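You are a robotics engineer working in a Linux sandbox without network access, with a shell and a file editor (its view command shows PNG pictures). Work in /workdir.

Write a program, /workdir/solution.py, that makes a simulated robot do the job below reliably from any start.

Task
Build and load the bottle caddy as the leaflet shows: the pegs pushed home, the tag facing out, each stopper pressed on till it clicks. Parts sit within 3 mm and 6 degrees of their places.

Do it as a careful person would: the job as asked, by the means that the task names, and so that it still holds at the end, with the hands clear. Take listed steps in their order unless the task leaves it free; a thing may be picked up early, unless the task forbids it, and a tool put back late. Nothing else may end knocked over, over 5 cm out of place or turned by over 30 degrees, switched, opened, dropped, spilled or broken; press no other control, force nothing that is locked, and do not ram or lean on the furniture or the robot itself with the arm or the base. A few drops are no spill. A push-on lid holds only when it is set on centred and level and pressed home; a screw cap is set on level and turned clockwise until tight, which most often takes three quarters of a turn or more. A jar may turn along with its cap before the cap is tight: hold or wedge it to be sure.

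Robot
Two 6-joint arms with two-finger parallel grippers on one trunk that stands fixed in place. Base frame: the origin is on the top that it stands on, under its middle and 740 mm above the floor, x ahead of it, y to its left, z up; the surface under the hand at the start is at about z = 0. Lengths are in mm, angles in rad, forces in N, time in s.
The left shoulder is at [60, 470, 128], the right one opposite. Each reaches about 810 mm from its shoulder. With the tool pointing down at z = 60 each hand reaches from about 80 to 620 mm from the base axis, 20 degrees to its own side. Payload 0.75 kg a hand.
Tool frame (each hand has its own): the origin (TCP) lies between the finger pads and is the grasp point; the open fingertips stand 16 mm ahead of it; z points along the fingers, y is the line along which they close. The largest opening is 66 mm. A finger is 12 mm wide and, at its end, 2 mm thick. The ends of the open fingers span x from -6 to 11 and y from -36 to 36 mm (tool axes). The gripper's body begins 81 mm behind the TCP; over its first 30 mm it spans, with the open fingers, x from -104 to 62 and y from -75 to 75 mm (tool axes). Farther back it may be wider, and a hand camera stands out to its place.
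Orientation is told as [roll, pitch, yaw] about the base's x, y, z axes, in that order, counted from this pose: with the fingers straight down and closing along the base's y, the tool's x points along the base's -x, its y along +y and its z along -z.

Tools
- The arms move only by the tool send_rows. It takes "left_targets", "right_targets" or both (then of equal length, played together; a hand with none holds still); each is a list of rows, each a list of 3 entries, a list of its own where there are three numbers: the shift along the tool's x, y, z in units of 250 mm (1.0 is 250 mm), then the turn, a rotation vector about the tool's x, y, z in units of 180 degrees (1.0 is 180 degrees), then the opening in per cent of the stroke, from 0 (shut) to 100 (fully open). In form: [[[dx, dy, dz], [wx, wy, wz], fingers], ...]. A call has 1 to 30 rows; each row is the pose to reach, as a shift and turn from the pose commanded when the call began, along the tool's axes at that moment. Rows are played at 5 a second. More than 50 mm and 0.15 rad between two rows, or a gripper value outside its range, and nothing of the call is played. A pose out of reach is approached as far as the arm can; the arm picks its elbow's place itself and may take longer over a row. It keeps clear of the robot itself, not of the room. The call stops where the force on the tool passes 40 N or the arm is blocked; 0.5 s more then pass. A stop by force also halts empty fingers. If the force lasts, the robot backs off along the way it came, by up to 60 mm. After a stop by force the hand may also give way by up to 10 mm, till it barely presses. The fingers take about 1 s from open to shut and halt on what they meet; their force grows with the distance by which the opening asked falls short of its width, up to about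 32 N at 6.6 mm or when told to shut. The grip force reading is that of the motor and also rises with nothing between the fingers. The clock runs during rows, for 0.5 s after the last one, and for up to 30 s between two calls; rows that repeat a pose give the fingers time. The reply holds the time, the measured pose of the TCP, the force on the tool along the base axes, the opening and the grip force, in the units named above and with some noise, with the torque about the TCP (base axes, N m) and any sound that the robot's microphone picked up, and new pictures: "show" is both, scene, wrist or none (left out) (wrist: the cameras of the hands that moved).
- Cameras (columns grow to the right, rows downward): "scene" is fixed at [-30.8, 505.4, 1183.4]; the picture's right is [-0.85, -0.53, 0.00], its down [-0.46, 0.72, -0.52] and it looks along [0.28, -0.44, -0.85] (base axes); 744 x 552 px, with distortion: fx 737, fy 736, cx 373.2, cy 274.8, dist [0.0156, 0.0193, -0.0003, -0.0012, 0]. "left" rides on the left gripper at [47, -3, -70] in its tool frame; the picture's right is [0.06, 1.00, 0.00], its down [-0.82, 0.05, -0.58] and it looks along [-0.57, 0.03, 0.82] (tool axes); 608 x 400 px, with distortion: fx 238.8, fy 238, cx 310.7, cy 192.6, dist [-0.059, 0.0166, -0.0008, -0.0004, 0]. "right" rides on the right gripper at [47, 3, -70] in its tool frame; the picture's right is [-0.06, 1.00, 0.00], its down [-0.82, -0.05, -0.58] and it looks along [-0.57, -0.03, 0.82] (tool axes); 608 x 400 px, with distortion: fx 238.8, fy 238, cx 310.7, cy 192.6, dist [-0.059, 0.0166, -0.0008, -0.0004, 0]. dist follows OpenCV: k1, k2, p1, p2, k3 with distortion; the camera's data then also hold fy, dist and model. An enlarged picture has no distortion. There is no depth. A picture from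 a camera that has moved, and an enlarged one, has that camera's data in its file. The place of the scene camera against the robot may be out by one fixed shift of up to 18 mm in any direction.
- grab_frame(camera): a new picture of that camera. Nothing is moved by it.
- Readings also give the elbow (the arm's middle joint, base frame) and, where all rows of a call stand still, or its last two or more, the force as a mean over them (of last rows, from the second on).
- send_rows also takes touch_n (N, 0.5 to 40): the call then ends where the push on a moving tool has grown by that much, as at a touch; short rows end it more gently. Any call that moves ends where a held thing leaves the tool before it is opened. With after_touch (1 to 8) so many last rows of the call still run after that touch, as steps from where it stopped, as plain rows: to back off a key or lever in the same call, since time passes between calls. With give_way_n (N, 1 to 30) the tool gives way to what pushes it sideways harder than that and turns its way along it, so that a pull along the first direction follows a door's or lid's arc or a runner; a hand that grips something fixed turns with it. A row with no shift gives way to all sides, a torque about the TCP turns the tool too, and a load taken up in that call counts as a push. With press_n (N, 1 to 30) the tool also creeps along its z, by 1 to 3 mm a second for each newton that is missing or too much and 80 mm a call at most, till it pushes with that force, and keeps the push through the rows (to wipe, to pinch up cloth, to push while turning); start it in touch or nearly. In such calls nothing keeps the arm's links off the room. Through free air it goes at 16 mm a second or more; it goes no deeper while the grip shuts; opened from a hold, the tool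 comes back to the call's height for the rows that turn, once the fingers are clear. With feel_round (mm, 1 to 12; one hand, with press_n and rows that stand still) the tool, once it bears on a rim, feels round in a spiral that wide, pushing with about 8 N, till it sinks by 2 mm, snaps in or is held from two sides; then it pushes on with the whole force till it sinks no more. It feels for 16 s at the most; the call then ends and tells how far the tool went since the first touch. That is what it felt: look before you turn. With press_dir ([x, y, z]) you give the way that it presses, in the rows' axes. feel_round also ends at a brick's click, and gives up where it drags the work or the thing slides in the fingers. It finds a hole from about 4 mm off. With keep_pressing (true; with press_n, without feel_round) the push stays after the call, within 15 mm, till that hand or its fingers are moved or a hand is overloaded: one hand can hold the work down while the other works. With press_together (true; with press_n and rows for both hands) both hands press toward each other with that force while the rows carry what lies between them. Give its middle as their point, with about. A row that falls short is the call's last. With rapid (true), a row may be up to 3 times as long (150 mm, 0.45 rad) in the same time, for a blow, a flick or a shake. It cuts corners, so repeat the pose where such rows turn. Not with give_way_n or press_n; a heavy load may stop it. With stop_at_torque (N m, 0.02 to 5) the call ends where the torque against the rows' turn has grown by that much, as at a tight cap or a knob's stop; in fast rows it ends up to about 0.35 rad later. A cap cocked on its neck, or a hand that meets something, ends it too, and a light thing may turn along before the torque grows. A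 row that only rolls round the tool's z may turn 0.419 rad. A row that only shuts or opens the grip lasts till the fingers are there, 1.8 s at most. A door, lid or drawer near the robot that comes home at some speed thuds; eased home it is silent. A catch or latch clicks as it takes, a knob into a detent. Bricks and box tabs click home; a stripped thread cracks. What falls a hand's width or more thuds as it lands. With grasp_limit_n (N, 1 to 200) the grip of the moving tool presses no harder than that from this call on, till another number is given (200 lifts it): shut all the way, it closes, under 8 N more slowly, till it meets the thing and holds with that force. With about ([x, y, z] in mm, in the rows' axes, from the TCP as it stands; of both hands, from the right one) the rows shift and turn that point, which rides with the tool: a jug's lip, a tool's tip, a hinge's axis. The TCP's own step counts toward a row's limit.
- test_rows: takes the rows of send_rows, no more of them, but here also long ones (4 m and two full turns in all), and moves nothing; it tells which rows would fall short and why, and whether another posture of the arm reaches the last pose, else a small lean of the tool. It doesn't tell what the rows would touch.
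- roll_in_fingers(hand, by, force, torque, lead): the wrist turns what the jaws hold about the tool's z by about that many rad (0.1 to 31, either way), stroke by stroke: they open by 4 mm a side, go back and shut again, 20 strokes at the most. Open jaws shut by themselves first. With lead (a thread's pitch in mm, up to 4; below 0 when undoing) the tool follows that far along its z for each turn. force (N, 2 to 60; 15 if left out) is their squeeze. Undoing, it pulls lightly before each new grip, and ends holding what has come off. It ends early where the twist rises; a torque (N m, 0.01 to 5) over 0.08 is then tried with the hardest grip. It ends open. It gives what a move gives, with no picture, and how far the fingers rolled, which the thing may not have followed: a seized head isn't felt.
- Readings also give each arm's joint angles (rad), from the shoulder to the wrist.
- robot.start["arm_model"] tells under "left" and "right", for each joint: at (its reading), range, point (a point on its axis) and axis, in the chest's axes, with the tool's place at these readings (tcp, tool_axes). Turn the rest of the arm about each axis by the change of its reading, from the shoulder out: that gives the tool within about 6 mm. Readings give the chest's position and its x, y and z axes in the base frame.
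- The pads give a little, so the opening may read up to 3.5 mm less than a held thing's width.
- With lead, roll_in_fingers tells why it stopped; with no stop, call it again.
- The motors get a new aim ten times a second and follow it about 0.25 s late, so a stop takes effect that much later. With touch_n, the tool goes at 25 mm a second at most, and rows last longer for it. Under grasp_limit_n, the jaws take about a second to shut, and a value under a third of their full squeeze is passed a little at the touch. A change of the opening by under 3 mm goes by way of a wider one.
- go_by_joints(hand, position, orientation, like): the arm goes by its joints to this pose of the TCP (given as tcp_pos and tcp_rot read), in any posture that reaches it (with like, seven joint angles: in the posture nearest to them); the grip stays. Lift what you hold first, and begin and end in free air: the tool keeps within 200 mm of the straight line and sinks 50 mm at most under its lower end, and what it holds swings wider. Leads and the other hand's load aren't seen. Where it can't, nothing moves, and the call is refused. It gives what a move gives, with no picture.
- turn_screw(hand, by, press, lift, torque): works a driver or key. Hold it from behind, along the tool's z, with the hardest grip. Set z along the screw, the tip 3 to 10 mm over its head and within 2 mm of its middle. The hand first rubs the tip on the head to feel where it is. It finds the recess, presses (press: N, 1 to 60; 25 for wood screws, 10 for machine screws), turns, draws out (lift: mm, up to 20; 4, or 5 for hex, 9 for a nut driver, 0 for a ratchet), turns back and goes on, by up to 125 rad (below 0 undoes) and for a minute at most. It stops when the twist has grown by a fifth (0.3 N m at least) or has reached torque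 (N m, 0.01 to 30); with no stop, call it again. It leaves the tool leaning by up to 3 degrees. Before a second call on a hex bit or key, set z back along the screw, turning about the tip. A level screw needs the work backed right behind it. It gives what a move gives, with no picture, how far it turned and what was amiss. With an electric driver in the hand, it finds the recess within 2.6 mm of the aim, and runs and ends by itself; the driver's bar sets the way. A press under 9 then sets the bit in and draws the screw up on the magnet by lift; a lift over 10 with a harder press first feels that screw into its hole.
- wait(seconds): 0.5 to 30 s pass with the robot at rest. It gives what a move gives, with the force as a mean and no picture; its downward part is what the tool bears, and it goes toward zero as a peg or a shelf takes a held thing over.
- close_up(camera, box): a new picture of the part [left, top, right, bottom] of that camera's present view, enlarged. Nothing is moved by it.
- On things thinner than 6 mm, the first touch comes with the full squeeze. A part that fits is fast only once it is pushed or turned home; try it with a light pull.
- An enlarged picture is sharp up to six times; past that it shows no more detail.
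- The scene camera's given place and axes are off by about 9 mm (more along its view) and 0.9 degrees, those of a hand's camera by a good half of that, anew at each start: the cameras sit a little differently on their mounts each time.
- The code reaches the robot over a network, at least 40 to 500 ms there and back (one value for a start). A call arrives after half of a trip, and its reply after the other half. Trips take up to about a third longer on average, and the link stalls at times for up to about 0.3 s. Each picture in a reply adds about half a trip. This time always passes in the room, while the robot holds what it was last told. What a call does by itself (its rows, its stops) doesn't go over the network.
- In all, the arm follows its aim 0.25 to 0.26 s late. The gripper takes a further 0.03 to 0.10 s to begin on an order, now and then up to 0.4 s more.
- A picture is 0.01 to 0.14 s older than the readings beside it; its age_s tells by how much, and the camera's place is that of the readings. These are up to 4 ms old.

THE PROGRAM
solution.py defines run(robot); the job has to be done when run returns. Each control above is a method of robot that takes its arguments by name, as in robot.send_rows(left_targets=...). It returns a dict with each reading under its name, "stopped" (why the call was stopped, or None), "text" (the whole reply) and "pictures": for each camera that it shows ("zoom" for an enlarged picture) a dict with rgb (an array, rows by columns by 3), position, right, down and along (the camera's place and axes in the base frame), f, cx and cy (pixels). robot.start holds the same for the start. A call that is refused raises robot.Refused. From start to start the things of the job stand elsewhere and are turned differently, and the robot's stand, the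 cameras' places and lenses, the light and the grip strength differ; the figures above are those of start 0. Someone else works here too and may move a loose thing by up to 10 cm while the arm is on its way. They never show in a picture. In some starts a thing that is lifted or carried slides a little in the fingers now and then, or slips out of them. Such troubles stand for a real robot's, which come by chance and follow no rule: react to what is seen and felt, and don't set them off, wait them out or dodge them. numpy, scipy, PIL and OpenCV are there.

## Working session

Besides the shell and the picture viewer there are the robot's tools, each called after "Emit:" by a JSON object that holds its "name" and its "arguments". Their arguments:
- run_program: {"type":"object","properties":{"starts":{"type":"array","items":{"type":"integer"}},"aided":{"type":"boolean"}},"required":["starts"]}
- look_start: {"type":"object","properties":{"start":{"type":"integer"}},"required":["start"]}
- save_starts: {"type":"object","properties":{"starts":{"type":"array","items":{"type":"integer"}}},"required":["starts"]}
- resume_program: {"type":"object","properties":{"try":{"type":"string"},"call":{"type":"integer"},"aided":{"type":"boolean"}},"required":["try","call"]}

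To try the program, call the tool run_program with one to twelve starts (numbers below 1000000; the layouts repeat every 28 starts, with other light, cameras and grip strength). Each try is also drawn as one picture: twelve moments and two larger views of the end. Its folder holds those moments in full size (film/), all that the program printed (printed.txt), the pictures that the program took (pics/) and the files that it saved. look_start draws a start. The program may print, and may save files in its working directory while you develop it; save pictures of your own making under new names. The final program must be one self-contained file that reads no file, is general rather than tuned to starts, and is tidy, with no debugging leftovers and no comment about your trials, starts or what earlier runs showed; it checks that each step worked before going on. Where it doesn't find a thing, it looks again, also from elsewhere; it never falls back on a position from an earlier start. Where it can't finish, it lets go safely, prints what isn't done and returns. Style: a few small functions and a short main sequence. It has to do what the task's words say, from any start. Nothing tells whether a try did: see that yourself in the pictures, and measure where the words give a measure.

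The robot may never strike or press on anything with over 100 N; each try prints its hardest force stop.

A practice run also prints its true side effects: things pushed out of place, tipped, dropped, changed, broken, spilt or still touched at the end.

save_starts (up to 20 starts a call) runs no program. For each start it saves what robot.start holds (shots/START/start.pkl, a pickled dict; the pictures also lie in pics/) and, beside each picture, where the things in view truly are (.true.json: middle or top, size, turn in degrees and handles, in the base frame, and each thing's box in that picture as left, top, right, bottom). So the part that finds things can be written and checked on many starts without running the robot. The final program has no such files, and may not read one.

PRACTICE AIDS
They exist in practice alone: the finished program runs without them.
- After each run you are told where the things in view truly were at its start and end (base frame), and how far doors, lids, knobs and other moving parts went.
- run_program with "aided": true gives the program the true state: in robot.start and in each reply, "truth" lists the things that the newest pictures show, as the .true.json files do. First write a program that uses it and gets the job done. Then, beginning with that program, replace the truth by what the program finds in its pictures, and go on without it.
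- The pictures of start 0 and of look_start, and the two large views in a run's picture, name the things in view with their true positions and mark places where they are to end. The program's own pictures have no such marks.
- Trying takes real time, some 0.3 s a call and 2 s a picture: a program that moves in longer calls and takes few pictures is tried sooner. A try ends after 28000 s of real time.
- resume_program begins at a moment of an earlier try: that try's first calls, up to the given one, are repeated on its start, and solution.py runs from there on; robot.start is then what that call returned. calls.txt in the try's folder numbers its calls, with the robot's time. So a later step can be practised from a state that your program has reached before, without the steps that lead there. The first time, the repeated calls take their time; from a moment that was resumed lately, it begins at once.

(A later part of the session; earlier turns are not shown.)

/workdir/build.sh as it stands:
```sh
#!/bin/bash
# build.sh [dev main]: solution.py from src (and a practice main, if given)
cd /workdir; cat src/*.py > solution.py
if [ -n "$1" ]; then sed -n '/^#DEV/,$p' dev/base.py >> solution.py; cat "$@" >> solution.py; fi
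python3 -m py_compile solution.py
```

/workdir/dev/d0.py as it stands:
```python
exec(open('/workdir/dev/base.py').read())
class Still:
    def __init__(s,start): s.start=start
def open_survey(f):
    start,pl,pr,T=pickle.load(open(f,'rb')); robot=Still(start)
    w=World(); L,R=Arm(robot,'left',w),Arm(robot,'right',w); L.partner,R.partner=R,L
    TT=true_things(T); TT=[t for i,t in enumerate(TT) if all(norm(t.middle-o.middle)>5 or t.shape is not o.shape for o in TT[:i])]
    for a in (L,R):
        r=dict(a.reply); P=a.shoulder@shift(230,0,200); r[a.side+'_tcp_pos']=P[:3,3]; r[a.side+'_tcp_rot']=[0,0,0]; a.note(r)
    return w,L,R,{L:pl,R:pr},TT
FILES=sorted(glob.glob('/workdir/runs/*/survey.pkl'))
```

```bash
cd /workdir && F=$(ls runs/02[0-9]*/survey.pkl | grep -v 028_); (echo $F | xargs -n 45 -P 2 python3 dev/d9.py > v/d9.txt 2>&1 &) ; cat src/j_handle.py src/k_fit.py
```

```text
# ---------------------------------------------------------------- taking, watching, pressing and letting go

CREPT, SLID, SWUNG = (1, 0.3, 1, 0.6, 1.5, 0.4), (5, 0.5, 5, 2, 7, 1), (14, 1, 14, 4, 22, 2)
GRIPPED, SEATED = (1.2, 0.8, 1.2, 1, 1, 1), (0.5, 0.5, 0.2, 0.2, 0.2, 0.3)
ROUND = range(0, 360, 30)


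def grips_at(spots, leans, yaws=(0,), frame=np.eye(4)):
    """Costs and tool poses that bring the pads to these (x, z) spots, at leans and yaws in degrees."""
    grips = [((min(abs(lean), 180 - lean) / 35) ** 2,
              frame @ turn(z=yaw * DEG) @ shift(x, 0, z) @ turn(y=lean * DEG) @ turn(z=flip))
             for (x, z), lean, yaw, flip in itertools.product(spots, leans, yaws, (0, np.pi))]
    return np.array([cost for cost, _ in grips]), np.array([grip for _, grip in grips]) @ DOWN @ inverse(PAD)


def in_sight(arm, thing):
    """Measure a thing that stands on the table, in the stand or in the caddy; tells whether it was seen."""
    world, view = arm.world, arm.zoom(thing.corners, 20)
    if thing.parent:
        seen = world.observe(view, thing.parent, 0, NUDGED, SHOVED)
        if thing.parent.shape is CADDY:
            return world.observe(view, thing) or seen
        world.loosen(thing, RATTLED, thing.pose)
    return world.observe(view, thing, 0, NUDGED, SHOVED)


def look_at(arm, thing):
    if not in_sight(arm, thing):
        look_for(arm, thing)
        raise Trouble(f"the {thing.name} was not where it had been")


def take(arm, thing, grip, width, lift, squeeze=200):
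    """Look at the thing from close by, grip it with so many newtons at most, and lift it."""
    park(arm.partner)
    arm.failed_takes.append(arm.postures(thing.pose @ grip))
    arm.travel(thing.pose @ grip @ shift(z=-HOVER))
    arm.open(width + 44)
    look_at(arm, thing)
    arm.glide(thing.pose @ grip @ shift(z=-34), 60)
    if not in_sight(arm, thing):
        arm.glide(thing.pose @ grip @ shift(z=-HOVER), 60)
        look_at(arm, thing)
    arm.opening = width + 18
    arm.glide(thing.pose @ grip @ shift(z=-30), 40)
    arm.glide(thing.pose @ grip, 30)
    with arm.in_touch():
        arm.settle(thing.pose @ grip, (1.6, 1.2, 1.6, 1.2, 2, 1.2), tries=3)
        arm.open(0, grasp_limit_n=squeeze)
        if arm.reply["stopped"] or not -3 < arm.width - width < 2.5 + 10 * abs(grip[2, 1]):
            arm.open(width + 18)
            arm.glide(arm.pose @ shift(z=-HOVER), 60)
            raise Trouble(f"the fingers missed the {thing.name}")
    arm.failed_takes.pop()
    held = inverse(arm.pose) @ thing.pose
    arm.world.place(thing, shift(y=-(held @ grip)[1, 3]) @ held, GRIPPED, arm, arm.pose @ PAD)
    if lift:
        arm.glide(shift(z=lift) @ arm.pose, 40)
        check_load(arm, arm.zoom(thing.corners, 8))


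def check_load(holder, view, creep=CREPT):
    """Learn from a view how the held thing sits in the fingers; tells whether it was seen."""
    if holder.width < 1:
        raise Trouble(f"the {holder.load.name} has slipped out")
    return holder.world.observe(view, holder.load, creep, SLID, SWUNG, axes=holder.pose @ PAD)


def watch(holder, caddy, points, margin=25, both=False, bottle=None):
    """Measure the held thing against the caddy, or a bottle in it, with the other hand's camera or with both."""
    thing, world, place_seen, thing_seen = holder.load, holder.world, False, False
    for arm in (holder.partner, holder):
        if both or not (place_seen and thing_seen):
            view = arm.zoom(points, margin)
            place_seen |= world.observe(view, caddy, *([0] if place_seen else [NUDGED, SHOVED]))
            place_seen |= bool(bottle) and world.observe(view, bottle, (0.7, 0.7, 0, 0, 0, 0))
            thing_seen |= check_load(holder, view, 0 if thing_seen else CREPT)
    if not (place_seen and thing_seen):
        raise Trouble(f"the {thing.name} isn't seen at the caddy")


def let_go(arm, parent=None, gap=10):
    """Open the fingers a little; the thing then belongs to the parent."""
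    thing = arm.load
    local = thing.pose if parent is None else inverse(parent.pose) @ thing.pose
    with arm.in_touch():
        arm.open(arm.width + gap, rest=3)
    arm.world.place(thing, local, (1.5, 1.5, 1.5, 1, 1, 2), parent)


def best_poke(arm, spot, way, partner=False):
    """The cost, arm and tool pose with which the shut fingertips best press along way on a spot."""
    _, grips = grips_at([(0, 0)], range(0, 61, 15), ROUND, shift(*spot))
    grips = grips @ shift(z=-5)
    aligned = grips[:, :3, 2] @ way
    costs = 4 * (1 - aligned) + sum(strain(arm, shift(*-out * way) @ grips, 4, (), partner, 0) for out in (9, 45))
    costs[(aligned < -0.3) | (joint_room(arm.postures(shift(*25 * way) @ grips)) < -0.1)] = np.inf
    return costs.min(), arm, grips[costs.argmin()]


def fingertips_to(arm, caddy, tool, way):
    """Bring the shut fingertips close before a tool pose, which like way is given in the caddy's frame."""
    arm.opening = 4
    arm.travel(caddy.pose @ shift(*-45 * way) @ tool)
    arm.world.observe(arm.zoom(caddy.corners, 20), caddy, 0, NUDGED)
    arm.glide(caddy.pose @ shift(*-10 * way) @ tool, 35)
    arm.settle(caddy.pose @ shift(*-8 * way) @ tool, (1.5, 1.5, 2, 3, 3, 3), point=PAD[:3, 3], tries=3)


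def move_together(aims, rows):
    """Move the aims of one arm or both in one call, and rest."""
    targets = {arm.side + "_targets": [arm.row(origin, aim) for origin in [arm.aim]
                                       for aim in [*np.linspace(origin, goal, rows + 1)[1:], goal, goal]]
               for arm, goal in aims.items()}
    first = next(iter(aims))
    first.call(first.robot.send_rows, **targets)
    for arm in aims:
        arm.anchored &= not arm.halted
        if arm.reply["stopped"]:
            arm.give_up_aim()


def push(pushes, most, beyond=7):
    """Each arm presses along its way to beyond a tool pose, or till a click or so many newtons; then it eases."""
    def way_left():
        return np.array([arm.miss(tool, PAD[:3, 3])[:3] @ way for arm, tool, way in pushes])

    first, heard = pushes[0][0], len(pushes[0][0].world.heard)
    left, blocked = [way_left()] * 3, np.zeros(len(pushes))
    for count in range(25):
        move_together({arm: arm.onward(tool, way, 3, share) for (arm, tool, way), share in zip(pushes, blocked)}, 1)
        left.append(way_left())
        blocked = np.clip(1 - (left[-2] - left[-1]) / 2, 0, 1)
        force = np.mean([-way @ arm.reply.get(arm.side + "_mean force", -40 * way) for arm, _, way in pushes])
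        stalled = count > 3 and (left[-3] - left[-1]).sum() < 1.5
        clicked = first.world.heard[heard:][-1:] == ["snap"]
        if clicked or first.halted or force > most + 6 * (not stalled) or left[-1].mean() < -beyond:
            break
    move_together({arm: arm.postures(shift(*way) @ arm.pose) + arm.sag for arm, _, way in pushes}, 5)


# ---------------------------------------------------------------- fitting each kind of part

def wiggle(rows, period=8):
    """Shares of the way done, each with a growing swing from side to side."""
    share = np.arange(1, rows + 1) / rows
    return zip(share, np.sin(2 * np.pi * share * rows / period) * np.minimum(1, 0.3 + 1.5 * share))


def sides_of(frame, ways):
    return unit(np.array(ways, float)) @ frame.pose[:3, :3].T


def slot_in(arm, board, caddy, seat):
    """Set a board into its grooves, first one lower corner and then the other, and work it down."""
    half, depth = board.shape.bounds[1, 0], 77.8 if board.shape is HANDLE else 51.7
    first = -1 if inverse(board.local)[0, 3] > 0 else 1
    corners, tilt = [(first * half, 0, 0), (-first * half, 0, 0)], 3.8 * DEG

    def tool(sink, lean=0.0, out=0.0, aside=0.0, swing=0.0):
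        corner = shift(first * (half + out), aside, depth - sink) @ turn(z=swing / half / 2) @ turn(y=first * lean)
        return caddy.pose @ seat @ corner @ shift(-first * half) @ inverse(board.local)

    def sunk():
        return depth - apply(inverse(caddy.pose @ seat) @ board.pose, corners)[:, 2]

    def start_corner():
        if sunk().max() > -2:
            with arm.in_touch():
                arm.glide(shift(z=sunk().max() + 6) @ arm.pose, 30)
        arm.glide(tool(-5, tilt, -1.2), 25)
        arm.settle(tool(-3, tilt, -1.2), (1.1, 0.7, 1.5, 1, 1, 0.6), board.pose, apply(board.local, corners[0]))
        return [tool(-2 + 7.5 * share, tilt, -1.2, 2.5 * swing) for share, swing in wiggle(16)]

    def other_corner():
        with arm.in_touch():
            arm.glide(tool(5.5, tilt, 0.5), 15)
            arm.settle(tool(6, tilt, 0.8), (1.1, 0.7, 1.5, 1, 1, 1), board.pose, apply(board.local, corners[1]), 3)
        return [tool(7 + 3 * share, tilt * (1 - 0.6 * share), 1.5, 0, 2.5 * swing) for share, swing in wiggle(16)]

    ways = [(0.6 * i, j, 0.9) for i in (1, -1) for j in (1, -1)]
    view_from_aside(arm.partner, board.corners - 30 * UP, sides_of(board, ways), 280)
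    watch(arm, caddy, np.r_[board.corners, caddy.corners])
    for attempt in range(10):
        path = start_corner() if sunk()[0] < 2 or attempt % 4 == 0 else other_corner()
        with arm.in_touch():
            arm.follow(path)
        watch(arm, caddy, np.r_[board.corners, caddy.corners])
        if sunk().min() > 2:
            break
    else:
        raise Trouble(f"the {board.name} doesn't find its grooves")
    lag, home = 0.0, tool(depth)
    with arm.in_touch():
        for _ in range(25):
            start = sunk().mean()
            if start > depth - 2:
                return
            step = min(10, depth + 1 - start)
            arm.play([arm.onward(home, -UP, step)], pace=0.1)
            lag = max(0, 0.7 * lag + start + step - sunk().mean())
            if lag > 6:
                start = sunk().mean()
                arm.follow([tool(start + 4 * share, 0, 2 * np.sin(5 * np.pi * share), 2.5 * swing)
                            for share, swing in wiggle(24, 6)])
                watch(arm, caddy, np.r_[board.corners, caddy.corners])
                lag, home = 0.0, tool(depth)


def best_brace(arm, caddy, side, partner=False):
    """The cost, arm and tool pose that best hold one end wall of the caddy, beside its peg hole."""
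    return cheapest(best_poke(arm, apply(caddy.pose, (78 * side, y, 75)), -side * caddy.pose[:3, 0], partner)
                    for y in (-32, 32))


@contextmanager
def braced(arm, caddy, side):
    """Hold the fingertips against one end of the caddy for a while; gives that push, if the hand reaches there."""
    cost, _, tool = best_brace(arm, caddy, side, partner=True)
    if cost == np.inf:
        yield []
        return
    tool, way = inverse(caddy.pose) @ tool, np.array([-side, 0, 0])
    fingertips_to(arm, caddy, tool, way)
    yield [(arm, caddy.pose @ tool, caddy.pose[:3, :3] @ way)]
    arm.glide(caddy.pose @ shift(*-35 * way) @ tool, 40)


def insert_peg(arm, peg, caddy, seat):
    """Line the pin up with its hole, and push it home while the other hand keeps the caddy from sliding."""
    def tool(out, aside=0.0, up=0.0):
        return caddy.pose @ seat @ shift(up, aside, -out) @ inverse(peg.local)

    def look_on():
        view_from_aside(arm.partner, points, sides_of(caddy, [(0.3 * side, 1, 0.5), (0.3 * side, -1, 0.5)]), 280)

    def left_out():
        watch(arm, caddy, np.r_[peg.corners, points], 35, both=True)
        return -(inverse(caddy.pose @ seat) @ peg.pose)[2, 3]

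    def feel_in(start, end, width, rows):
        with arm.in_touch():
            arm.follow([tool(start + (end - start) * share, width * swing, width * np.sin(3 * np.pi * share))
                        for share, swing in wiggle(rows, 6)])

    def find_hole():
        for attempt in range(5):
            arm.glide(tool(32), 30)
            left_out()
            arm.settle(tool(29), (0.7, 0.7, 2, 1.5, 1.5, 3), peg.pose, apply(peg.local, (0, 0, 34)))
            feel_in(27, 18, attempt, 24 if attempt else 6)
            if left_out() < 22.5:
                return
            with arm.in_touch():
                arm.glide(shift(*-12 * peg.pose[:3, 2]) @ arm.pose, 30)
        raise Trouble("the peg doesn't find its hole")

    points, side = apply(caddy.pose @ seat, np.outer((5, -15, -35), UP)), np.sign(seat[0, 3])
    look_on()
    if left_out() > 15:
        find_hole()
        push([(arm, tool(7), (caddy.pose @ seat)[:3, 2])], most=26, beyond=0)
    for attempt in range(4):
        out = left_out()
        with braced(arm.partner, caddy, -side) as brace:
            if out > 10.5:
                feel_in(out, out - 2, 1.3, 12)
            push([(arm, tool(0), (caddy.pose @ seat)[:3, 2]), *brace], most=18, beyond=12 * len(brace))
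            if out < 10.5 + 0.7 * attempt:
                let_go(arm, caddy, gap=26)
                arm.world.place(peg, seat, SEATED, arm.world.loosen(caddy, NUDGED))
                return
        look_on()
    raise Trouble("the peg sticks")


def slide_tag(arm, tag, caddy, seat):
    """Lay the tag's lower edge against the wall above its holder, and slide it down."""
    def tool(high, inward=0.0, aside=0.0):
        return caddy.pose @ seat @ shift(aside, inward, high) @ turn(x=1.5 * DEG) @ inverse(tag.local)

    def place():
        watch(arm, caddy, np.r_[tag.corners, apply(caddy.pose @ seat, [(0, 0, 0)])], 45, both=True)
        return (inverse(caddy.pose @ seat) @ tag.pose)[:3, 3]

    ways = [(0.6 * i, j, 0.8) for i in (1, -1) for j in (1, -1)]
    view_from_aside(arm.partner, tag.corners - 40 * UP, sides_of(tag, ways), 260)
    for attempt in range(5):
        place()
        arm.glide(tool(42, -5), 30)
        arm.glide(tool(31, -3), 25)
        arm.settle(tool(29, -2.5), (0.6, 1.5, 2, 1, 1, 1), tag.pose, tag.local[:3, 3])
        with arm.in_touch():
            arm.glide(tool(28, 1.5), 10)
            arm.follow([tool(26 - 8 * share, 1.5, (1.5 + 0.7 * attempt) * swing) for share, swing in wiggle(16)])
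            _, inward, high = place()
            if high < 21.5 and inward > -3:
                arm.glide(shift(z=3 - high) @ arm.pose, 20)
                return
            arm.glide(shift(z=15) @ arm.pose, 30)
    raise Trouble("the tag doesn't find its holder")


def lower_bottle(arm, bottle, caddy, seat):
    """Lower the bottle into the middle of its compartment."""
    def tool(high):
        return caddy.pose @ seat @ shift(z=high) @ inverse(bottle.local)

    def height():
        return (bottle.pose - caddy.pose @ seat)[2, 3]

    ways = sides_of(caddy, [(0.5 * i, np.sign(seat[1, 3]), 1) for i in (1, 0, -1)])
    view_from_aside(arm.partner, apply(caddy.pose @ seat, np.outer((60, 85, 110, 170), UP)), ways, 340)
    for high in (high for high in (90, 84, 35, 7, 1.5) if high < height() + 15):
        watch(arm, caddy, np.r_[bottle.corners, caddy.corners], both=high == 7)
        if high < 10 and height() > 45:
            raise Trouble("the bottle doesn't go in")
        arm.glide(tool(high), min(30, 10 + high))
        arm.settle(tool(high), (0.9, 0.9, min(3, high), 1, 1, 8), caddy.pose, bottle.local[:3, 3], 3 if high > 2 else 6)
    centre_bottle(arm, bottle, caddy, seat)


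def centre_bottle(arm, bottle, caddy, seat):
    """Let the bottle stand free and see where it stands; if that is off, grip it again and move it by so much."""
    for attempt in range(5):
        let_go(arm, caddy, gap=15)
        arm.world.place(bottle, levelled(bottle.local, seat[2, 3]), SEATED, caddy)
        view = arm.partner.zoom(np.r_[bottle.corners, caddy.corners], 15)
        seen = arm.world.observe(view, caddy, 0, NUDGED) and arm.world.observe(view, bottle, (3, 3, 0, 0, 0, 0))
        off = (bottle.pose - caddy.pose @ seat)[:2, 3]
        if not seen or norm(off) < 1.3 + 0.15 * attempt or attempt == 4:
            return
        with arm.in_touch():
            arm.open(0)
        arm.world.place(bottle, inverse(arm.pose) @ bottle.pose, GRIPPED, arm, arm.pose @ PAD)
        goal = shift(*-off, 1.5) @ arm.pose
        arm.glide(shift(z=7) @ goal, 15)
        arm.glide(goal, 10)
        arm.settle(goal, (0.6, 0.6, 1, 1, 1, 8), caddy.pose, bottle.local[:3, 3])


def past_neighbours(x, y):
    """Directions from which no other bottle is before or behind the one that stands at x, y in the caddy."""
    return [(-0.7 * x, y, 25), (x, -0.6 * y, 25)]


def press_stopper(arm, stopper, caddy, seat):
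    """Set the stopper on its bottle's mouth and press till it clicks."""
    bottle = bottle_under(arm.world, caddy.pose @ seat)
    neck = apply(bottle.pose, np.outer((130, 175, 195, 225), UP))

    def tool(high):
        return stopper_seat(arm.world, caddy.pose @ seat) @ shift(z=high) @ inverse(stopper.local)

    for _ in range(2):
        view_from_aside(arm.partner, neck, sides_of(caddy, past_neighbours(*seat[:2, 3])), 270)
        for high in (45, 17):
            watch(arm, caddy, np.r_[neck, stopper.corners, bottle.corners], 30, True, bottle)
            arm.glide(tool(high), 30)
        arm.settle(tool(14), (0.9, 0.9, 2, 1.2, 1.2, 5), caddy.pose, stopper.local[:3, 3])
        with arm.in_touch():
            arm.glide(tool(4), 15)
            push([(arm, tool(0), -UP)], most=29)
            if arm.world.heard[-1:] == ["snap"]:
                return
            arm.glide(shift(z=45) @ arm.pose, 20)
        arm.world.loosen(stopper, SLID, arm.pose @ PAD)
    raise Trouble("the stopper doesn't click")


def bottle_under(world, seat):
    return min(world.all(*BOTTLES.values()), key=lambda bottle: norm((bottle.pose - seat)[:2, 3]))


def stopper_seat(world, seat):
    """The seat, moved onto the mouth of the bottle that stands there."""
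    return shift(*(apply(bottle_under(world, seat).pose, 178 * UP) - seat[:3, 3])[:2]) @ seat
```

```bash
cd /workdir && cat src/m_main.py
```

```text
# ---------------------------------------------------------------- doing and checking the steps

DROOPED = shift(1.2) @ turn(y=-3.5 * DEG)


def take_part(step, arm, thing, grip, lift):
    """Take the step's part; should that have to be done again, another grip is preferred."""
    step.costs += 0.4 * (step.kind.grips == grip).all((1, 2))
    take(arm, thing, grip, step.kind.width, lift)
    step.part = thing
    return arm


def make_way(arms, step, caddy, direct):
    """Move the part, a bottle or the caddy where that costs less than going on directly; tells whether it did."""
    effort = partial(step_effort, arms, step, caddy)
    cost, *move = best_relay(arms, step, caddy) if direct > AWKWARD - 1 else (np.inf,)
    if min(direct, cost) > AWKWARD:
        cost, *move = cheapest([(cost, *move), best_clearing(arms, caddy, effort)])
    if min(direct, cost) > AWKWARD:
        toil, *shove = best_shift(arms, caddy, effort)
        if toil < min(direct + 1, cost + 1, effort() if min(direct, cost) < np.inf else np.inf):
            shift_caddy(caddy, *shove)
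            return True
    if cost < direct:
        arm, thing, grip, pose = move
        take(arm, thing, grip, KINDS[thing.shape].width, KINDS[thing.shape].lift)
        put_down(arm, pose)
    return cost < direct


def fetch(arms, step, caddy):
    """Take a part for the step; where no hand could bring it in, first move the part, a bottle or the caddy."""
    for _ in range(5):
        check_table(arms)
        cost, *how = best_take(arms, step, caddy)
        if not make_way(arms, step, caddy, cost):
            if cost == np.inf:
                break
            return take_part(step, *how, step.kind.lift)
    raise Trouble("no hand can bring the part to its place")


def bring_in(arm, step, caddy):
    """Carry the held part to where its way into the caddy begins."""
    grip = inverse(step.part.local)
    costs = step.placing(arm, step.part, caddy, np.zeros(1), grip[None])[:, 0]
    starts = caddy.pose @ shift(*step.way) @ step.seat @ step.kind.turns @ grip
    park(arm.partner)
    arm.travel(starts[np.argmin(np.minimum(costs, 10 - joint_room(arm.postures(starts))))], 0.6)
    arm.world.observe(arm.zoom(caddy.corners, 20), caddy, 0, NUDGED)


def put_in(arms, step, caddy):
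    """Fit the step's part, be it on the table, in a hand or askew in its seat; returns the arm that did it."""
    if step.askew:
        cost, *how = best_take(arms, step, caddy)
        if cost == np.inf:
            raise Trouble(f"no hand can grip the {step.part.name} to set it right")
        step.askew = False
        arm = take_part(step, *how, 0 if step in PEGS else 8)
    else:
        arm = next((arm for arm in arms if arm.load), None) or fetch(arms, step, caddy)
        bring_in(arm, step, caddy)
    step.kind.fit(arm, step.part, caddy, step.turned(caddy))
    if arm.load:
        let_go(arm, caddy)
    arm.glide(arm.pose @ shift(z=-40), 50)
    return arm


def expected(step, caddy):
    """The seat of a part that was let go of, the pose in which it has likely come to rest, and the doubt of that."""
    thing, seat = step.part, step.turned(caddy)
    if step in LOADING:
        return seat, levelled(thing.local, seat[2, 3]), (2, 2, 0, 0, 0, 0)
    rest = seat @ shift(z=(inverse(seat) @ thing.local)[2, 3])
    if step in PEGS:
        return seat, rest @ DROOPED, (0, 0.3, 4, 1.5, 0.7, 10)
    return seat, rest, (1, 1, 4, 1, 1, 1)


def measure(arms, step, caddy):
    """Look at a part that was let go of; its pose as seen from its seat."""
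    thing, world = step.part, arms[0].world
    seat, rest, doubt = expected(step, caddy)
    if step in CLOSING:
        seat, rest = (inverse(caddy.pose) @ stopper_seat(world, caddy.pose @ pose) for pose in (seat, rest))
    world.place(thing, rest, SEATED, caddy)
    spot = apply(thing.pose, [step.kind.press_spot])
    if step in PEGS:
        arms = sorted(arms, key=lambda arm: (arm.shoulder[:3, 3] - spot[0]) @ thing.pose[:3, 2])
    for arm, move in itertools.product(arms, [True] if step in PEGS else [False, True]):
        if move:
            park(arm.partner)
            view_from_aside(arm, spot, sides_of(caddy, step.sides), 170 if step in PEGS else 300)
        view = arm.zoom(thing.corners, 45)
        if not move and (gaps(thing, view.pose[None, :3, 3])[0] < 170 or not view.shows(view.project(spot)).all()):
            continue
        place_seen = world.observe(view, caddy, 0, NUDGED, SHOVED)
        place_seen |= step in CLOSING and world.observe(view, bottle_under(world, thing.pose))
        if place_seen and world.observe(view, thing, doubt, (3, 3, 15, 8, 8, 3), axes=thing.pose):
            return inverse(seat) @ thing.local
    try:
        look_for(arms[0], world.place(thing, levelled(thing.pose), ADRIFT))
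    except Lost:
        world.place(thing, rest, SEATED, caddy)
    raise Trouble(f"the {thing.name} isn't seen in its place")


def press_down(arms, step, caddy):
    """Press a part home with one hand's fingertips."""
    spot = apply(step.part.pose, step.kind.press_spot)
    cost, arm, tool = cheapest(best_poke(arm, spot, -UP) for arm in arms)
    if cost == np.inf:
        raise Trouble(f"no hand reaches the {step.part.name} to press on it")
    tool = inverse(caddy.pose) @ tool
    park(arm.partner)
    fingertips_to(arm, caddy, tool, -UP)
    push([(arm, caddy.pose @ tool, -UP)], 29 if step in CLOSING else 16, (step.part.local - step.seat)[2, 3] + 7)
    arm.glide(shift(z=35) @ arm.pose, 50)
    return arm


def is_askew(step, offset, leeway):
    """Whether a part has to be gripped again to be set right."""
    if step in PEGS:
        return offset[2, 3] < 0.3 - leeway
    if step in LOADING:
        return norm(offset[:3, 3]) > leeway
    return step in CLOSING and offset[2, 2] < np.cos(9 * DEG)


def see_seated(arms, step, caddy, leeway):
    """Check that a part sits in its place, and press it home if it stands too high or hasn't clicked."""
    for pressed in range(3):
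        offset = measure(arms, step, caddy)
        step.askew = is_askew(step, offset, leeway)
        if step.askew:
            break
        if step in CLOSING:
            leeway = 3.5 if step.heard[-1:] == ["snap"] else 1.5 if pressed else -np.inf
        if step in PEGS or offset[2, 3] < leeway:
            if step in BUILDING:
                arms[0].world.place(step.part, step.turned(caddy), SEATED, caddy)
            return
        arm = press_down(arms, step, caddy)
        arms = [arm.partner, arm]
    raise Trouble(f"the {step.part.name} doesn't sit right")


def draw_back(arm):
    """Move the hand straight back, or its load straight out, till it is clear or the arm's reach ends."""
    thing, way = arm.load, -arm.pose[:3, 2]
    if thing:
        way = -thing.pose[:3, 2] if thing.shape is PEG and thing.pose[2, 3] > 50 else UP
    tools = np.array([shift(*far * way) @ arm.pose for far in range(0, 121 if thing else 71, 10)])
    joints = arm.postures(tools)
    room = arm.room(joints, load=thing and (thing.shape, thing.local), partner=False)
    reached = np.cumprod(joint_room(joints) >= min(-0.1, joint_room(joints[0])))
    best = np.argmax(np.minimum(room, 12)[:reached.sum()])
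    if best:
        arm.glide(tools[best], 30)


def find_fallen(arm, thing, step, caddy):
    """Look for a thing that has slipped out: in its seat if it was over that, in its slot or on the table."""
    stand, = arm.world.all(STAND)
    if thing is step.part and norm((thing.pose - caddy.pose @ step.seat)[:2, 3]) < 25:
        arm.world.place(thing, step.turned(caddy), SEATED, caddy)
    elif thing.shape in SLOTS:
        arm.world.place(thing, SLOTS[thing.shape], (12, 0, 0, 0, 0, 0), stand, stand.pose)
        view_from_aside(arm, thing.corners, sides_of(stand, [(x, -1, 1.5) for x in (-1, 0, 1)]))
        look_at(arm, thing)
    else:
        look_for(arm, thing)


def recover(arm, step, caddy, afresh):
    """After trouble: draw the hand back, look for what it has lost, and put down what it shouldn't keep."""
    if arm.load and step in PEGS and norm((arm.load.pose - caddy.pose @ step.seat)[:3, 3]) < 12:
        let_go(arm, caddy, gap=26)
    thing = arm.load
    if thing and arm.width < KINDS[thing.shape].width / 2 - 0.5:
        arm.world.place(thing, levelled(thing.pose), ADRIFT)
    if not arm.load and arm.opening < arm.width + 2:
        arm.open(arm.width + 16)
    if not arm.anchored:
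        arm.anchor()
    draw_back(arm)
    if thing and not arm.load:
        arm.open(STROKE)
        find_fallen(arm, thing, step, caddy)
    elif thing and KINDS[thing.shape].rests and (afresh or thing is not step.part):
        set_aside(arm)


def regroup(arms, step, caddy, afresh):
    """Get ready for another attempt; to begin afresh, the part is put down and the caddy looked for."""
    for arm in arms:
        recover(arm, step, caddy, afresh)
    if afresh:
        arm = min(arms, key=lambda arm: (arm.load is not None, norm(arm.shoulder[:3, 3] - caddy.middle)))
        view_from_aside(arm, caddy.corners, distance=350)
        look_at(arm, caddy)


def do_step(arms, step, caddy):
    """Bring one part to its place and see that it sits there, trying again after trouble."""
    arms[0].world.heard, arm = step.heard, arms[1]
    for attempt in range(8):
        try:
            if attempt:
                regroup(arms, step, caddy, afresh=attempt % 2 == 0 and not step.askew)
            if step.part is None or step.part.parent is not caddy or step.askew:
                arm = put_in(arms, step, caddy)
            see_seated([arm.partner, arm], step, caddy, leeway=min(2.9, 2 + 0.3 * attempt))
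            return
        except (Trouble, arm.robot.Refused) as trouble:
            print(f"{step.name}: {trouble}")
    if not step.askew:
        raise Trouble("too many attempts went wrong")
    print(f"Not done: a {step.part.name} is put in, but isn't seen within 3 mm and 6 degrees of its place.")


def pinch_peg(arms, step, caddy):
    """Pinch a peg's head lightly, which turns it square in its hole."""
    peg = arms[0].world.place(step.part, step.seat @ DROOPED, SEATED, caddy)
    costs = np.array([step.kind.taking(arm, peg, peg.pose, step.costs) for arm in arms])
    if costs.min() == np.inf:
        raise Trouble("no hand reaches the peg")
    hand, grip = np.unravel_index(costs.argmin(), costs.shape)
    take(arms[hand], peg, step.kind.grips[grip], step.kind.width, 0, squeeze=4)
    let_go(arms[hand], caddy, gap=26)
    arms[hand].glide(arms[hand].pose @ shift(z=-40), 50)


def square_pegs(arms, caddy):
    """The pegs roll in their holes while the caddy is loaded: pinch them till both are seen to sit square."""
    askew, unseen = set(PEGS), set(PEGS)
    for attempt, step in enumerate(PEGS * 7):
        try:
            if step in askew:
                askew, unseen = askew - {step}, set(PEGS)
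                pinch_peg(arms, step, caddy)
            elif step in unseen:
                offset = measure(arms, step, caddy)
                if norm(offset[:3, 3]) < 3 and norm(to_twist(offset)[3:]) < min(6, 5 + attempt / 8) * DEG:
                    unseen.remove(step)
                else:
                    askew.add(step)
        except (Trouble, arms[0].robot.Refused) as trouble:
            print(f"{step.name}: {trouble}")
            regroup(arms, step, caddy, afresh=False)
    if unseen:
        print("Not done: a peg is put in, but isn't seen within 3 mm and 6 degrees of its place.")


def wake(arms):
    """Raise the arms and draw them in."""
    for arm in arms:
        arm.anchor()
        with suppress(Trouble):
            arm.glide(arm.shoulder @ shift(*380 * unit((arm.pose - arm.shoulder)[:2, 3]), 200) @ DOWN, 200)
    for arm in arms:
        park(arm)


def retire(arms):
    """Put down what is still held and take the hands out of the way."""
    for arm in sorted(arms, key=lambda arm: arm.load is None) * 2:
        with suppress(Trouble, arm.robot.Refused):
            draw_back(arm)
            if arm.load:
                set_aside(arm)
            park(arm)


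def run(robot):
    world, steps = World(), BUILDING + LOADING + CLOSING
    arms = [Arm(robot, side, world) for side in ("left", "right")]
    arms[0].partner, arms[1].partner = arms[::-1]
    try:
        wake(arms)
        take_stock(arms)
        caddy, = world.all(CADDY)
        steps = BUILDING + farthest_first(LOADING, arms[1], caddy) + farthest_first(CLOSING, arms[1], caddy)
        while steps:
            do_step(arms, steps[0], caddy)
            steps.pop(0)
        square_pegs(arms, caddy)
    except (Trouble, Lost, robot.Refused) as reason:
        print(f"Stopped, as {reason}. Not done:", *(f"{step.name}," for step in steps), "setting the pegs square.")
    retire(arms)
```

```bash
cd /workdir && cat src/l_plan.py
```

```text
# ---------------------------------------------------------------- the leaflet's steps, and who does them how

class Kind:
    """How one kind of part is gripped, lifted, fitted and pressed home, and how it may be put down on the way."""

    def __init__(self, width, grips, lift, turns, fit, press_spot, rests=(), release=np.eye(4)):
        self.width, (self.costs, self.grips), self.lift, self.fit = width, grips, lift, fit
        self.turns = np.array([turn(z=2 * np.pi * k / turns) for k in range(turns)])
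        self.press_spot, self.rests, self.release = press_spot, rests, release

    def taking(self, arm, thing, pose, costs):
        """Adds for each grip how awkward it is to take the thing at this pose."""
        costs, picks = costs.copy(), pose @ self.grips
        for tools in (picks, picks @ shift(z=-HOVER), shift(z=self.lift) @ picks):
            left = np.isfinite(costs)
            costs[left] += strain(arm, tools[left], self.width + 18, [thing], least=0)
        return costs

    def placing(self, arm, thing, seat, way, costs, grips=None):
        """Adds for each turn and grip how awkward it is to bring the thing to a seat, from so far away."""
        costs, grips = np.tile(costs, (len(self.turns), 1)), self.grips if grips is None else grips
        places = seat @ self.turns[:, None] @ self.release @ grips
        if thing and thing.shape in BOTTLES.values():
            costs += 0.07 * (arm.postures(places) - arm.postures(thing.pose @ grips))[..., 5] ** 2
        for tools in (shift(*way) @ places, places, places @ shift(z=-40)):
            left = np.isfinite(costs)
            costs[left] += strain(arm, tools[left], self.width + 8, [thing], least=0)
        return costs


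def peg_grips():
    """Grips square to the peg's head, and costlier ones across its corners that will do to move it on the table."""
    costs, grips = grips_at([(-1.5, 1)], (30, 15, 0, -15, -22, -30, -38, -46), (-45, -25, 0, 25, 45), inverse(LYING))
    return costs + 10 * abs(grips[:, 2, 1]), grips


KINDS = {
    DIVIDER: Kind(5.9, grips_at([(x, 57) for x in (-58, -50, 50, 58)], (-45, -35, -25, 25, 35, 45)),
                  34, 2, slot_in, (14, 0, 66)),
    HANDLE: Kind(12, grips_at([(0, 156)], range(-45, 46, 15)), 34, 2, slot_in, (0, 0, 168)),
    PEG: Kind(17.3, peg_grips(), 30, 1, insert_peg, (0, 0, -9), [shift(z=9) @ LYING]),
    TAG: Kind(3.9, grips_at([(0, 57)], range(-60, 61, 15)), 34, 1, slide_tag, (0, 0, 62),
              release=shift(z=3) @ turn(x=2 * DEG)),
    **dict.fromkeys(BOTTLES.values(), Kind(28, grips_at([(0, 161)], (0, 15, 30, 45), ROUND),
                                           25, 12, lower_bottle, (0, 0, 178), [np.eye(4)])),
    **dict.fromkeys(STOPPERS.values(), Kind(27, grips_at([(0, 19)], (0, 15, 30, 45, 135), ROUND),
                                            25, 12, press_stopper, (0, 0, 28), [np.eye(4), shift(z=14) @ LYING]))}


class Step:
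    """One part's seat in the caddy, where it starts from on its way in, and from which sides it is best seen."""

    def __init__(self, name, shape, seat, way, sides):
        self.shape, self.kind, self.seat, self.way = shape, KINDS[shape], seat, np.array(way, float)
        self.name, self.sides, self.part, self.askew, self.heard = name, sides, None, False, []
        self.costs = np.where(abs(self.kind.grips[:, 2, 1]) < 0.1, self.kind.costs, np.inf)

    def choices(self, world):
        return [self.part] if self.part else loose(world, self.shape)

    def turned(self, caddy):
        """The seat in the one of its turns that is nearest to the part's."""
        spin = (inverse(caddy.pose) @ self.part.pose)[:3, :3]
        return max(self.seat @ self.kind.turns, key=lambda seat: np.trace(seat[:3, :3].T @ spin))

    def placing(self, arm, thing, caddy, costs, grips=None):
        costs = self.kind.placing(arm, thing, caddy.pose @ self.seat, caddy.pose[:3, :3] @ self.way, costs, grips)
        if self.shape is PEG and np.isfinite(costs).any():
            costs += best_brace(arm.partner, caddy, -np.sign(self.way[0]))[0] ** 2 / 8
        return costs


COMPARTMENTS = [(-33.5, 36.5, GREEN, WHITE), (33.5, 36.5, BROWN, YELLOW),
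                (-33.5, -36.5, BROWN, YELLOW), (33.5, -36.5, GREEN, WHITE)]
BUILDING = [Step("divider", DIVIDER, on_table(0, 0, np.pi / 2, 8), (0, 0, 85),
                 [(x, y, 1.5) for x in (1, -1) for y in (1, -1)]),
            Step("handle", HANDLE, shift(z=8), (0, 0, 108), [(0, 1, 0.8), (0, -1, 0.8)]),
            *(Step("peg", PEG, turn(z=np.arccos(-x)) @ shift(-87, 0, 68) @ LYING, (58 * x, 0, 0),
                   [(0.8 * x, 0, 1)]) for x in (-1, 1)),
            Step("tag", TAG, shift(0, -79.6, 22), (0, -15, 61), [(0.6, -1, 0.8), (-0.6, -1, 0.8)])]
PEGS = BUILDING[2:4]
LOADING = [Step("bottle", BOTTLES[glass], shift(x, y, 8), (0, 0.8 * y, 108), [(0, y, 30), (x, y, 40)])
           for x, y, glass, _ in COMPARTMENTS]
CLOSING = [Step("stopper", STOPPERS[cap], shift(x, y, 176.5), (0, 0, 60), past_neighbours(x, y))
           for x, y, _, cap in COMPARTMENTS]
AWKWARD = 4.5


def loose(world, *shapes):
    return [thing for thing in world.all(*shapes) if thing.parent in (None, *world.all(STAND))]


def farthest_first(steps, arm, caddy):
    return sorted(steps, key=lambda step: -norm((caddy.pose @ step.seat - arm.shoulder)[:3, 3]))


def best_take(arms, step, caddy):
    """The cost, arm, part and grip that do the step best in one go."""
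    options = []
    for arm, thing in itertools.product(arms, step.choices(arms[0].world)):
        costs = step.placing(arm, thing, caddy, step.kind.taking(arm, thing, thing.pose, step.costs)).min(0)
        options.append((costs.min(), arm, thing, step.kind.grips[costs.argmin()]))
    return cheapest(options)


def step_effort(arms, step, caddy):
    """About how awkward the step is as things stand, if its part may be put down on the way."""
    kind = step.kind
    if not kind.rests:
        return best_take(arms, step, caddy)[0]
    placing = min(step.placing(arm, None, caddy, step.costs).min() for arm in arms)
    return 1 + placing + min(kind.taking(arm, thing, thing.pose, kind.costs).min() if np.isfinite(placing) else 0
                             for arm in arms for thing in step.choices(arm.world)) / 3


def free_spots(world, thing, count):
    """Places on the table with room around them."""
    spots = np.c_[CHANCE.uniform((60, -420), (520, 420), (1500, 2)), np.full(1500, 10)]
    room = np.min([gaps(other, spots) for other in world.things if other not in (world.room, thing)], axis=0)
    spots = spots[room > 38 + thing.shape.bounds[1, 0]]
    return spots[np.argsort(norm(spots - thing.middle, axis=1) * CHANCE.uniform(size=len(spots)))[:count]]


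def best_move(arms, thing, rating):
    """The cost, arm, thing, grip and resting pose that move a thing to where it is rated best."""
    kind, options = KINDS[thing.shape], []
    takes = {arm: kind.taking(arm, thing, thing.pose, kind.costs / 2) for arm in arms}
    spots = free_spots(arms[0].world, thing, 150 if len(kind.turns) == 1 else 40)
    for spot, rest in itertools.product(spots, kind.rests) if np.isfinite(list(takes.values())).any() else ():
        pose = on_table(*spot[:2], CHANCE.uniform(-np.pi, np.pi)) @ rest
        then = rating(pose)
        for arm in arms:
            if then + takes[arm].min() / 3 < cheapest(options)[0]:
                costs = kind.placing(arm, thing, pose, 35 * UP, takes[arm])
                spin, grip = np.unravel_index(costs.argmin(), costs.shape)
                options.append((then + costs.min() / 3, arm, thing, kind.grips[grip], pose @ kind.turns[spin]))
    return cheapest(options)


def best_relay(arms, step, caddy):
    """The move that best makes a part ready for the step."""
    onward = {arm: step.placing(arm, None, caddy, step.costs).min(0) for arm in arms}

    def rating(thing, pose):
        return min(step.kind.taking(arm, thing, pose, onward[arm]).min() for arm in arms)

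    return cheapest(best_move(arms, thing, partial(rating, thing)) for thing in step.choices(arms[0].world))


def best_clearing(arms, caddy, effort):
    """The move of a bottle that best lessens an effort."""
    def rating(bottle, pose):
        home, bottle.local = bottle.local, pose
        kind = KINDS[bottle.shape]
        cost = effort() + min(kind.taking(arm, bottle, pose, kind.costs).min() for arm in arms)
        bottle.local = home
        return cost + np.exp(1 - gaps(caddy, pose[None, :3, 3])[0] / 80)

    return cheapest(best_move(arms, bottle, partial(rating, bottle))
                    for bottle in loose(arms[0].world, *BOTTLES.values())
                    if rating(bottle, on_table(350, -700)) < AWKWARD)


def put_down(arm, pose):
    """Set the held thing on the table."""
    thing = arm.load
    arm.travel(shift(z=35) @ pose @ inverse(thing.local), 0.6)
    view_from_aside(arm.partner, thing.corners)
    check_load(arm, arm.partner.zoom(thing.corners, 25))
    arm.glide(shift(z=8) @ pose @ inverse(thing.local), 35)
    with arm.in_touch():
        arm.glide(shift(z=-1) @ pose @ inverse(thing.local), 12)
    let_go(arm)
    arm.world.place(thing, pose, (3, 3, 0.3, 0.3, 0.3, 4))
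    arm.glide(arm.pose @ shift(z=-HOVER), 50)


def set_aside(arm):
    """Put the held thing down on a free place."""
    thing, kind = arm.load, KINDS[arm.load.shape]
    poses = [on_table(*spot[:2], CHANCE.uniform(-np.pi, np.pi)) @ rest
             for spot in free_spots(arm.world, thing, 80) for rest in kind.rests or [np.eye(4)]]
    grips = inverse(thing.local)[None]
    costs = np.array([kind.placing(arm, thing, shift(z=8) @ pose, 27 * UP, np.zeros(1), grips)[:, 0] for pose in poses])
    best, spin = np.unravel_index(costs.argmin(), costs.shape)
    put_down(arm, poses[best] @ kind.turns[spin])


WALL_GRIPS = [(width, grips_at([(x, top - 12) for x in spots], range(-45, 46, 15), frame=turn(z=yaw) @ shift(y=out)))
              for width, top, out, spots, yaws in ((13.9, 86, 71, (-62, -45, -22, 22, 45, 62), (-np.pi / 2, np.pi / 2)),
                                                   (9.9, 60, 72, (-40, -18, 18, 40), (0, np.pi))) for yaw in yaws]


def caddy_path(start, move):
    return np.array([shift(*move[:2] * share) @ start @ turn(z=move[2] * share) for share in np.linspace(0, 1, 9)])


def best_drag(arms, caddy, path):
    """The cost, arm, grip and wall thickness with which the caddy is best drawn along a path."""
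    options = []
    for arm, (width, (costs, grips)) in itertools.product(arms, WALL_GRIPS):
        costs = costs.copy()
        for caddy.local, back in ((path[-1], 0), (path[-1], HOVER), (path[4], 0), (path[0], HOVER), (path[0], 0)):
            left = np.isfinite(costs)
            costs[left] += strain(arm, caddy.pose @ grips[left] @ shift(z=-back), width + 18, least=0)
        rolls = arm.postures(path[:, None] @ grips)[..., 5]
        costs[abs(np.diff(rolls, axis=0)).max(0) > 1] = np.inf
        options.append((costs.min(), arm, grips[costs.argmin()], width))
    return cheapest(options)


def best_shift(arms, caddy, effort):
    """The cost, arm, grip, wall thickness and move of the caddy that best lessen an effort."""
    world, start, options = arms[0].world, caddy.local, []
    outline = np.concatenate([apply(inverse(start) @ thing.pose, thing.shape.points[::3])
                              for thing in world.family(caddy)])
    others = [thing for thing in world.things if thing not in (world.room, *world.family(caddy))]
    for size in np.linspace(0.6, 3, 160):
        move = size * unit(CHANCE.normal(size=3)) * (40, 40, 26 * DEG)
        path = caddy_path(start, move)
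        room = np.min([gaps(thing, np.array([apply(pose, outline) for pose in path])).min(1) for thing in others], 0)
        if size > cheapest(options)[0] - 2.5:
            break
        if room.min() > min(12, room[0] - 1):
            caddy.local = path[-1]
            cost = size + effort()
            if cost < cheapest(options)[0]:
                toil, *how = best_drag(arms, caddy, path)
                options.append((cost + toil / 4, *how, move))
    caddy.local = start
    return cheapest(options)


def shift_caddy(caddy, arm, grip, width, move):
    """Draw the caddy over the table by one of its walls."""
    take(arm, caddy, grip, width, 0)
    path, held = caddy_path(levelled(caddy.pose), move), caddy.local
    arm.world.place(caddy, path[0], ADRIFT)
    with arm.in_touch():
        arm.follow(list(path[1:] @ inverse(held)), pace=0.2)
        arm.world.place(caddy, levelled(arm.pose @ held), (10, 10, 0.2, 0.1, 0.1, 7))
        arm.open(width + 18)
    arm.glide(arm.pose @ shift(z=-HOVER), 50)
    look_at(arm, caddy)
```

```bash
cd /workdir && python3 dev/unused.py; awk 'length>120{print FILENAME": "FNR}' src/*; sleep 570; wc -l v/d9.txt
```

```text
unused ['_', 'run']
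undefined {'reason', 'refusal', 'trouble'}
long slot_in 53
long insert_peg 45
spread ['axes']
finger_edges ['others']
long route 32
22 v/d9.txt
```

```bash
sleep 575; wc -l /workdir/v/d9.txt
```

```text
43 /workdir/v/d9.txt
```

```bash
cd /workdir; for i in $(seq 57); do pgrep -f d9.py >/dev/null || break; sleep 10; done; wc -l v/d9.txt; grep -E "MISSING|e[2-9][0-9]|e1[0-9][0-9]|Error" v/d9.txt | cut -c1-260
```

```text
69 v/d9.txt
020_start133 60s stand m0.6 s0.98 e4 yellow s m2.0 s1.00 e155 yellow s m1.0 s1.00 e7
026_start217 59s stand m0.4 s0.97 e8 yellow s m1.9 s1.00 e155 yellow s m0.9 s1.00 e7
029_start245 46s stand m0.7 s1.00 e3 yellow s m2.4 s1.00 e157
024_start161 54s stand m0.5 s0.96 e4 yellow s m1.8 s1.00 e157
```

```bash
cd /workdir; for i in $(seq 57); do pgrep -f d9.py >/dev/null || break; sleep 10; done; wc -l v/d9.txt; grep -E "MISSING|e[2-9][0-9]|e1[0-9][0-9]|Error" v/d9.txt | cut -c1-200; grep -o "stand m[0-9.]*" v/d9.txt | sort | uniq -c; ./build.sh dev/m_common.py dev/m_all.py; cat brief.sh
```

```text
84 v/d9.txt
020_start133 60s stand m0.6 s0.98 e4 yellow s m2.0 s1.00 e155 yellow s m1.0 s1.00 e7
026_start217 59s stand m0.4 s0.97 e8 yellow s m1.9 s1.00 e155 yellow s m0.9 s1.00 e7
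029_start245 46s stand m0.7 s1.00 e3 yellow s m2.4 s1.00 e157
024_start161 54s stand m0.5 s0.96 e4 yellow s m1.8 s1.00 e157
      4 stand m0.4
      2 stand m0.5
      4 stand m0.6
      9 stand m0.7
      9 stand m0.8
      8 stand m0.9
      4 stand m1.0
#!/bin/bash
for d in "$@"; do echo "## $d"; grep -E "^(==|RESULT|TROUBLE|SHIFT|PUT|MOVED|PRESS|LOOK)|NOT SEEN|EXTRA" $d/log.txt | sed 's/rel \[.*\] *EXTRA/EXTRA/' | cut -c1-130 | awk '{k=$0; gsub(/[-0-9. ]/,"",k); if(k!=p)print; p=k}'; done
```

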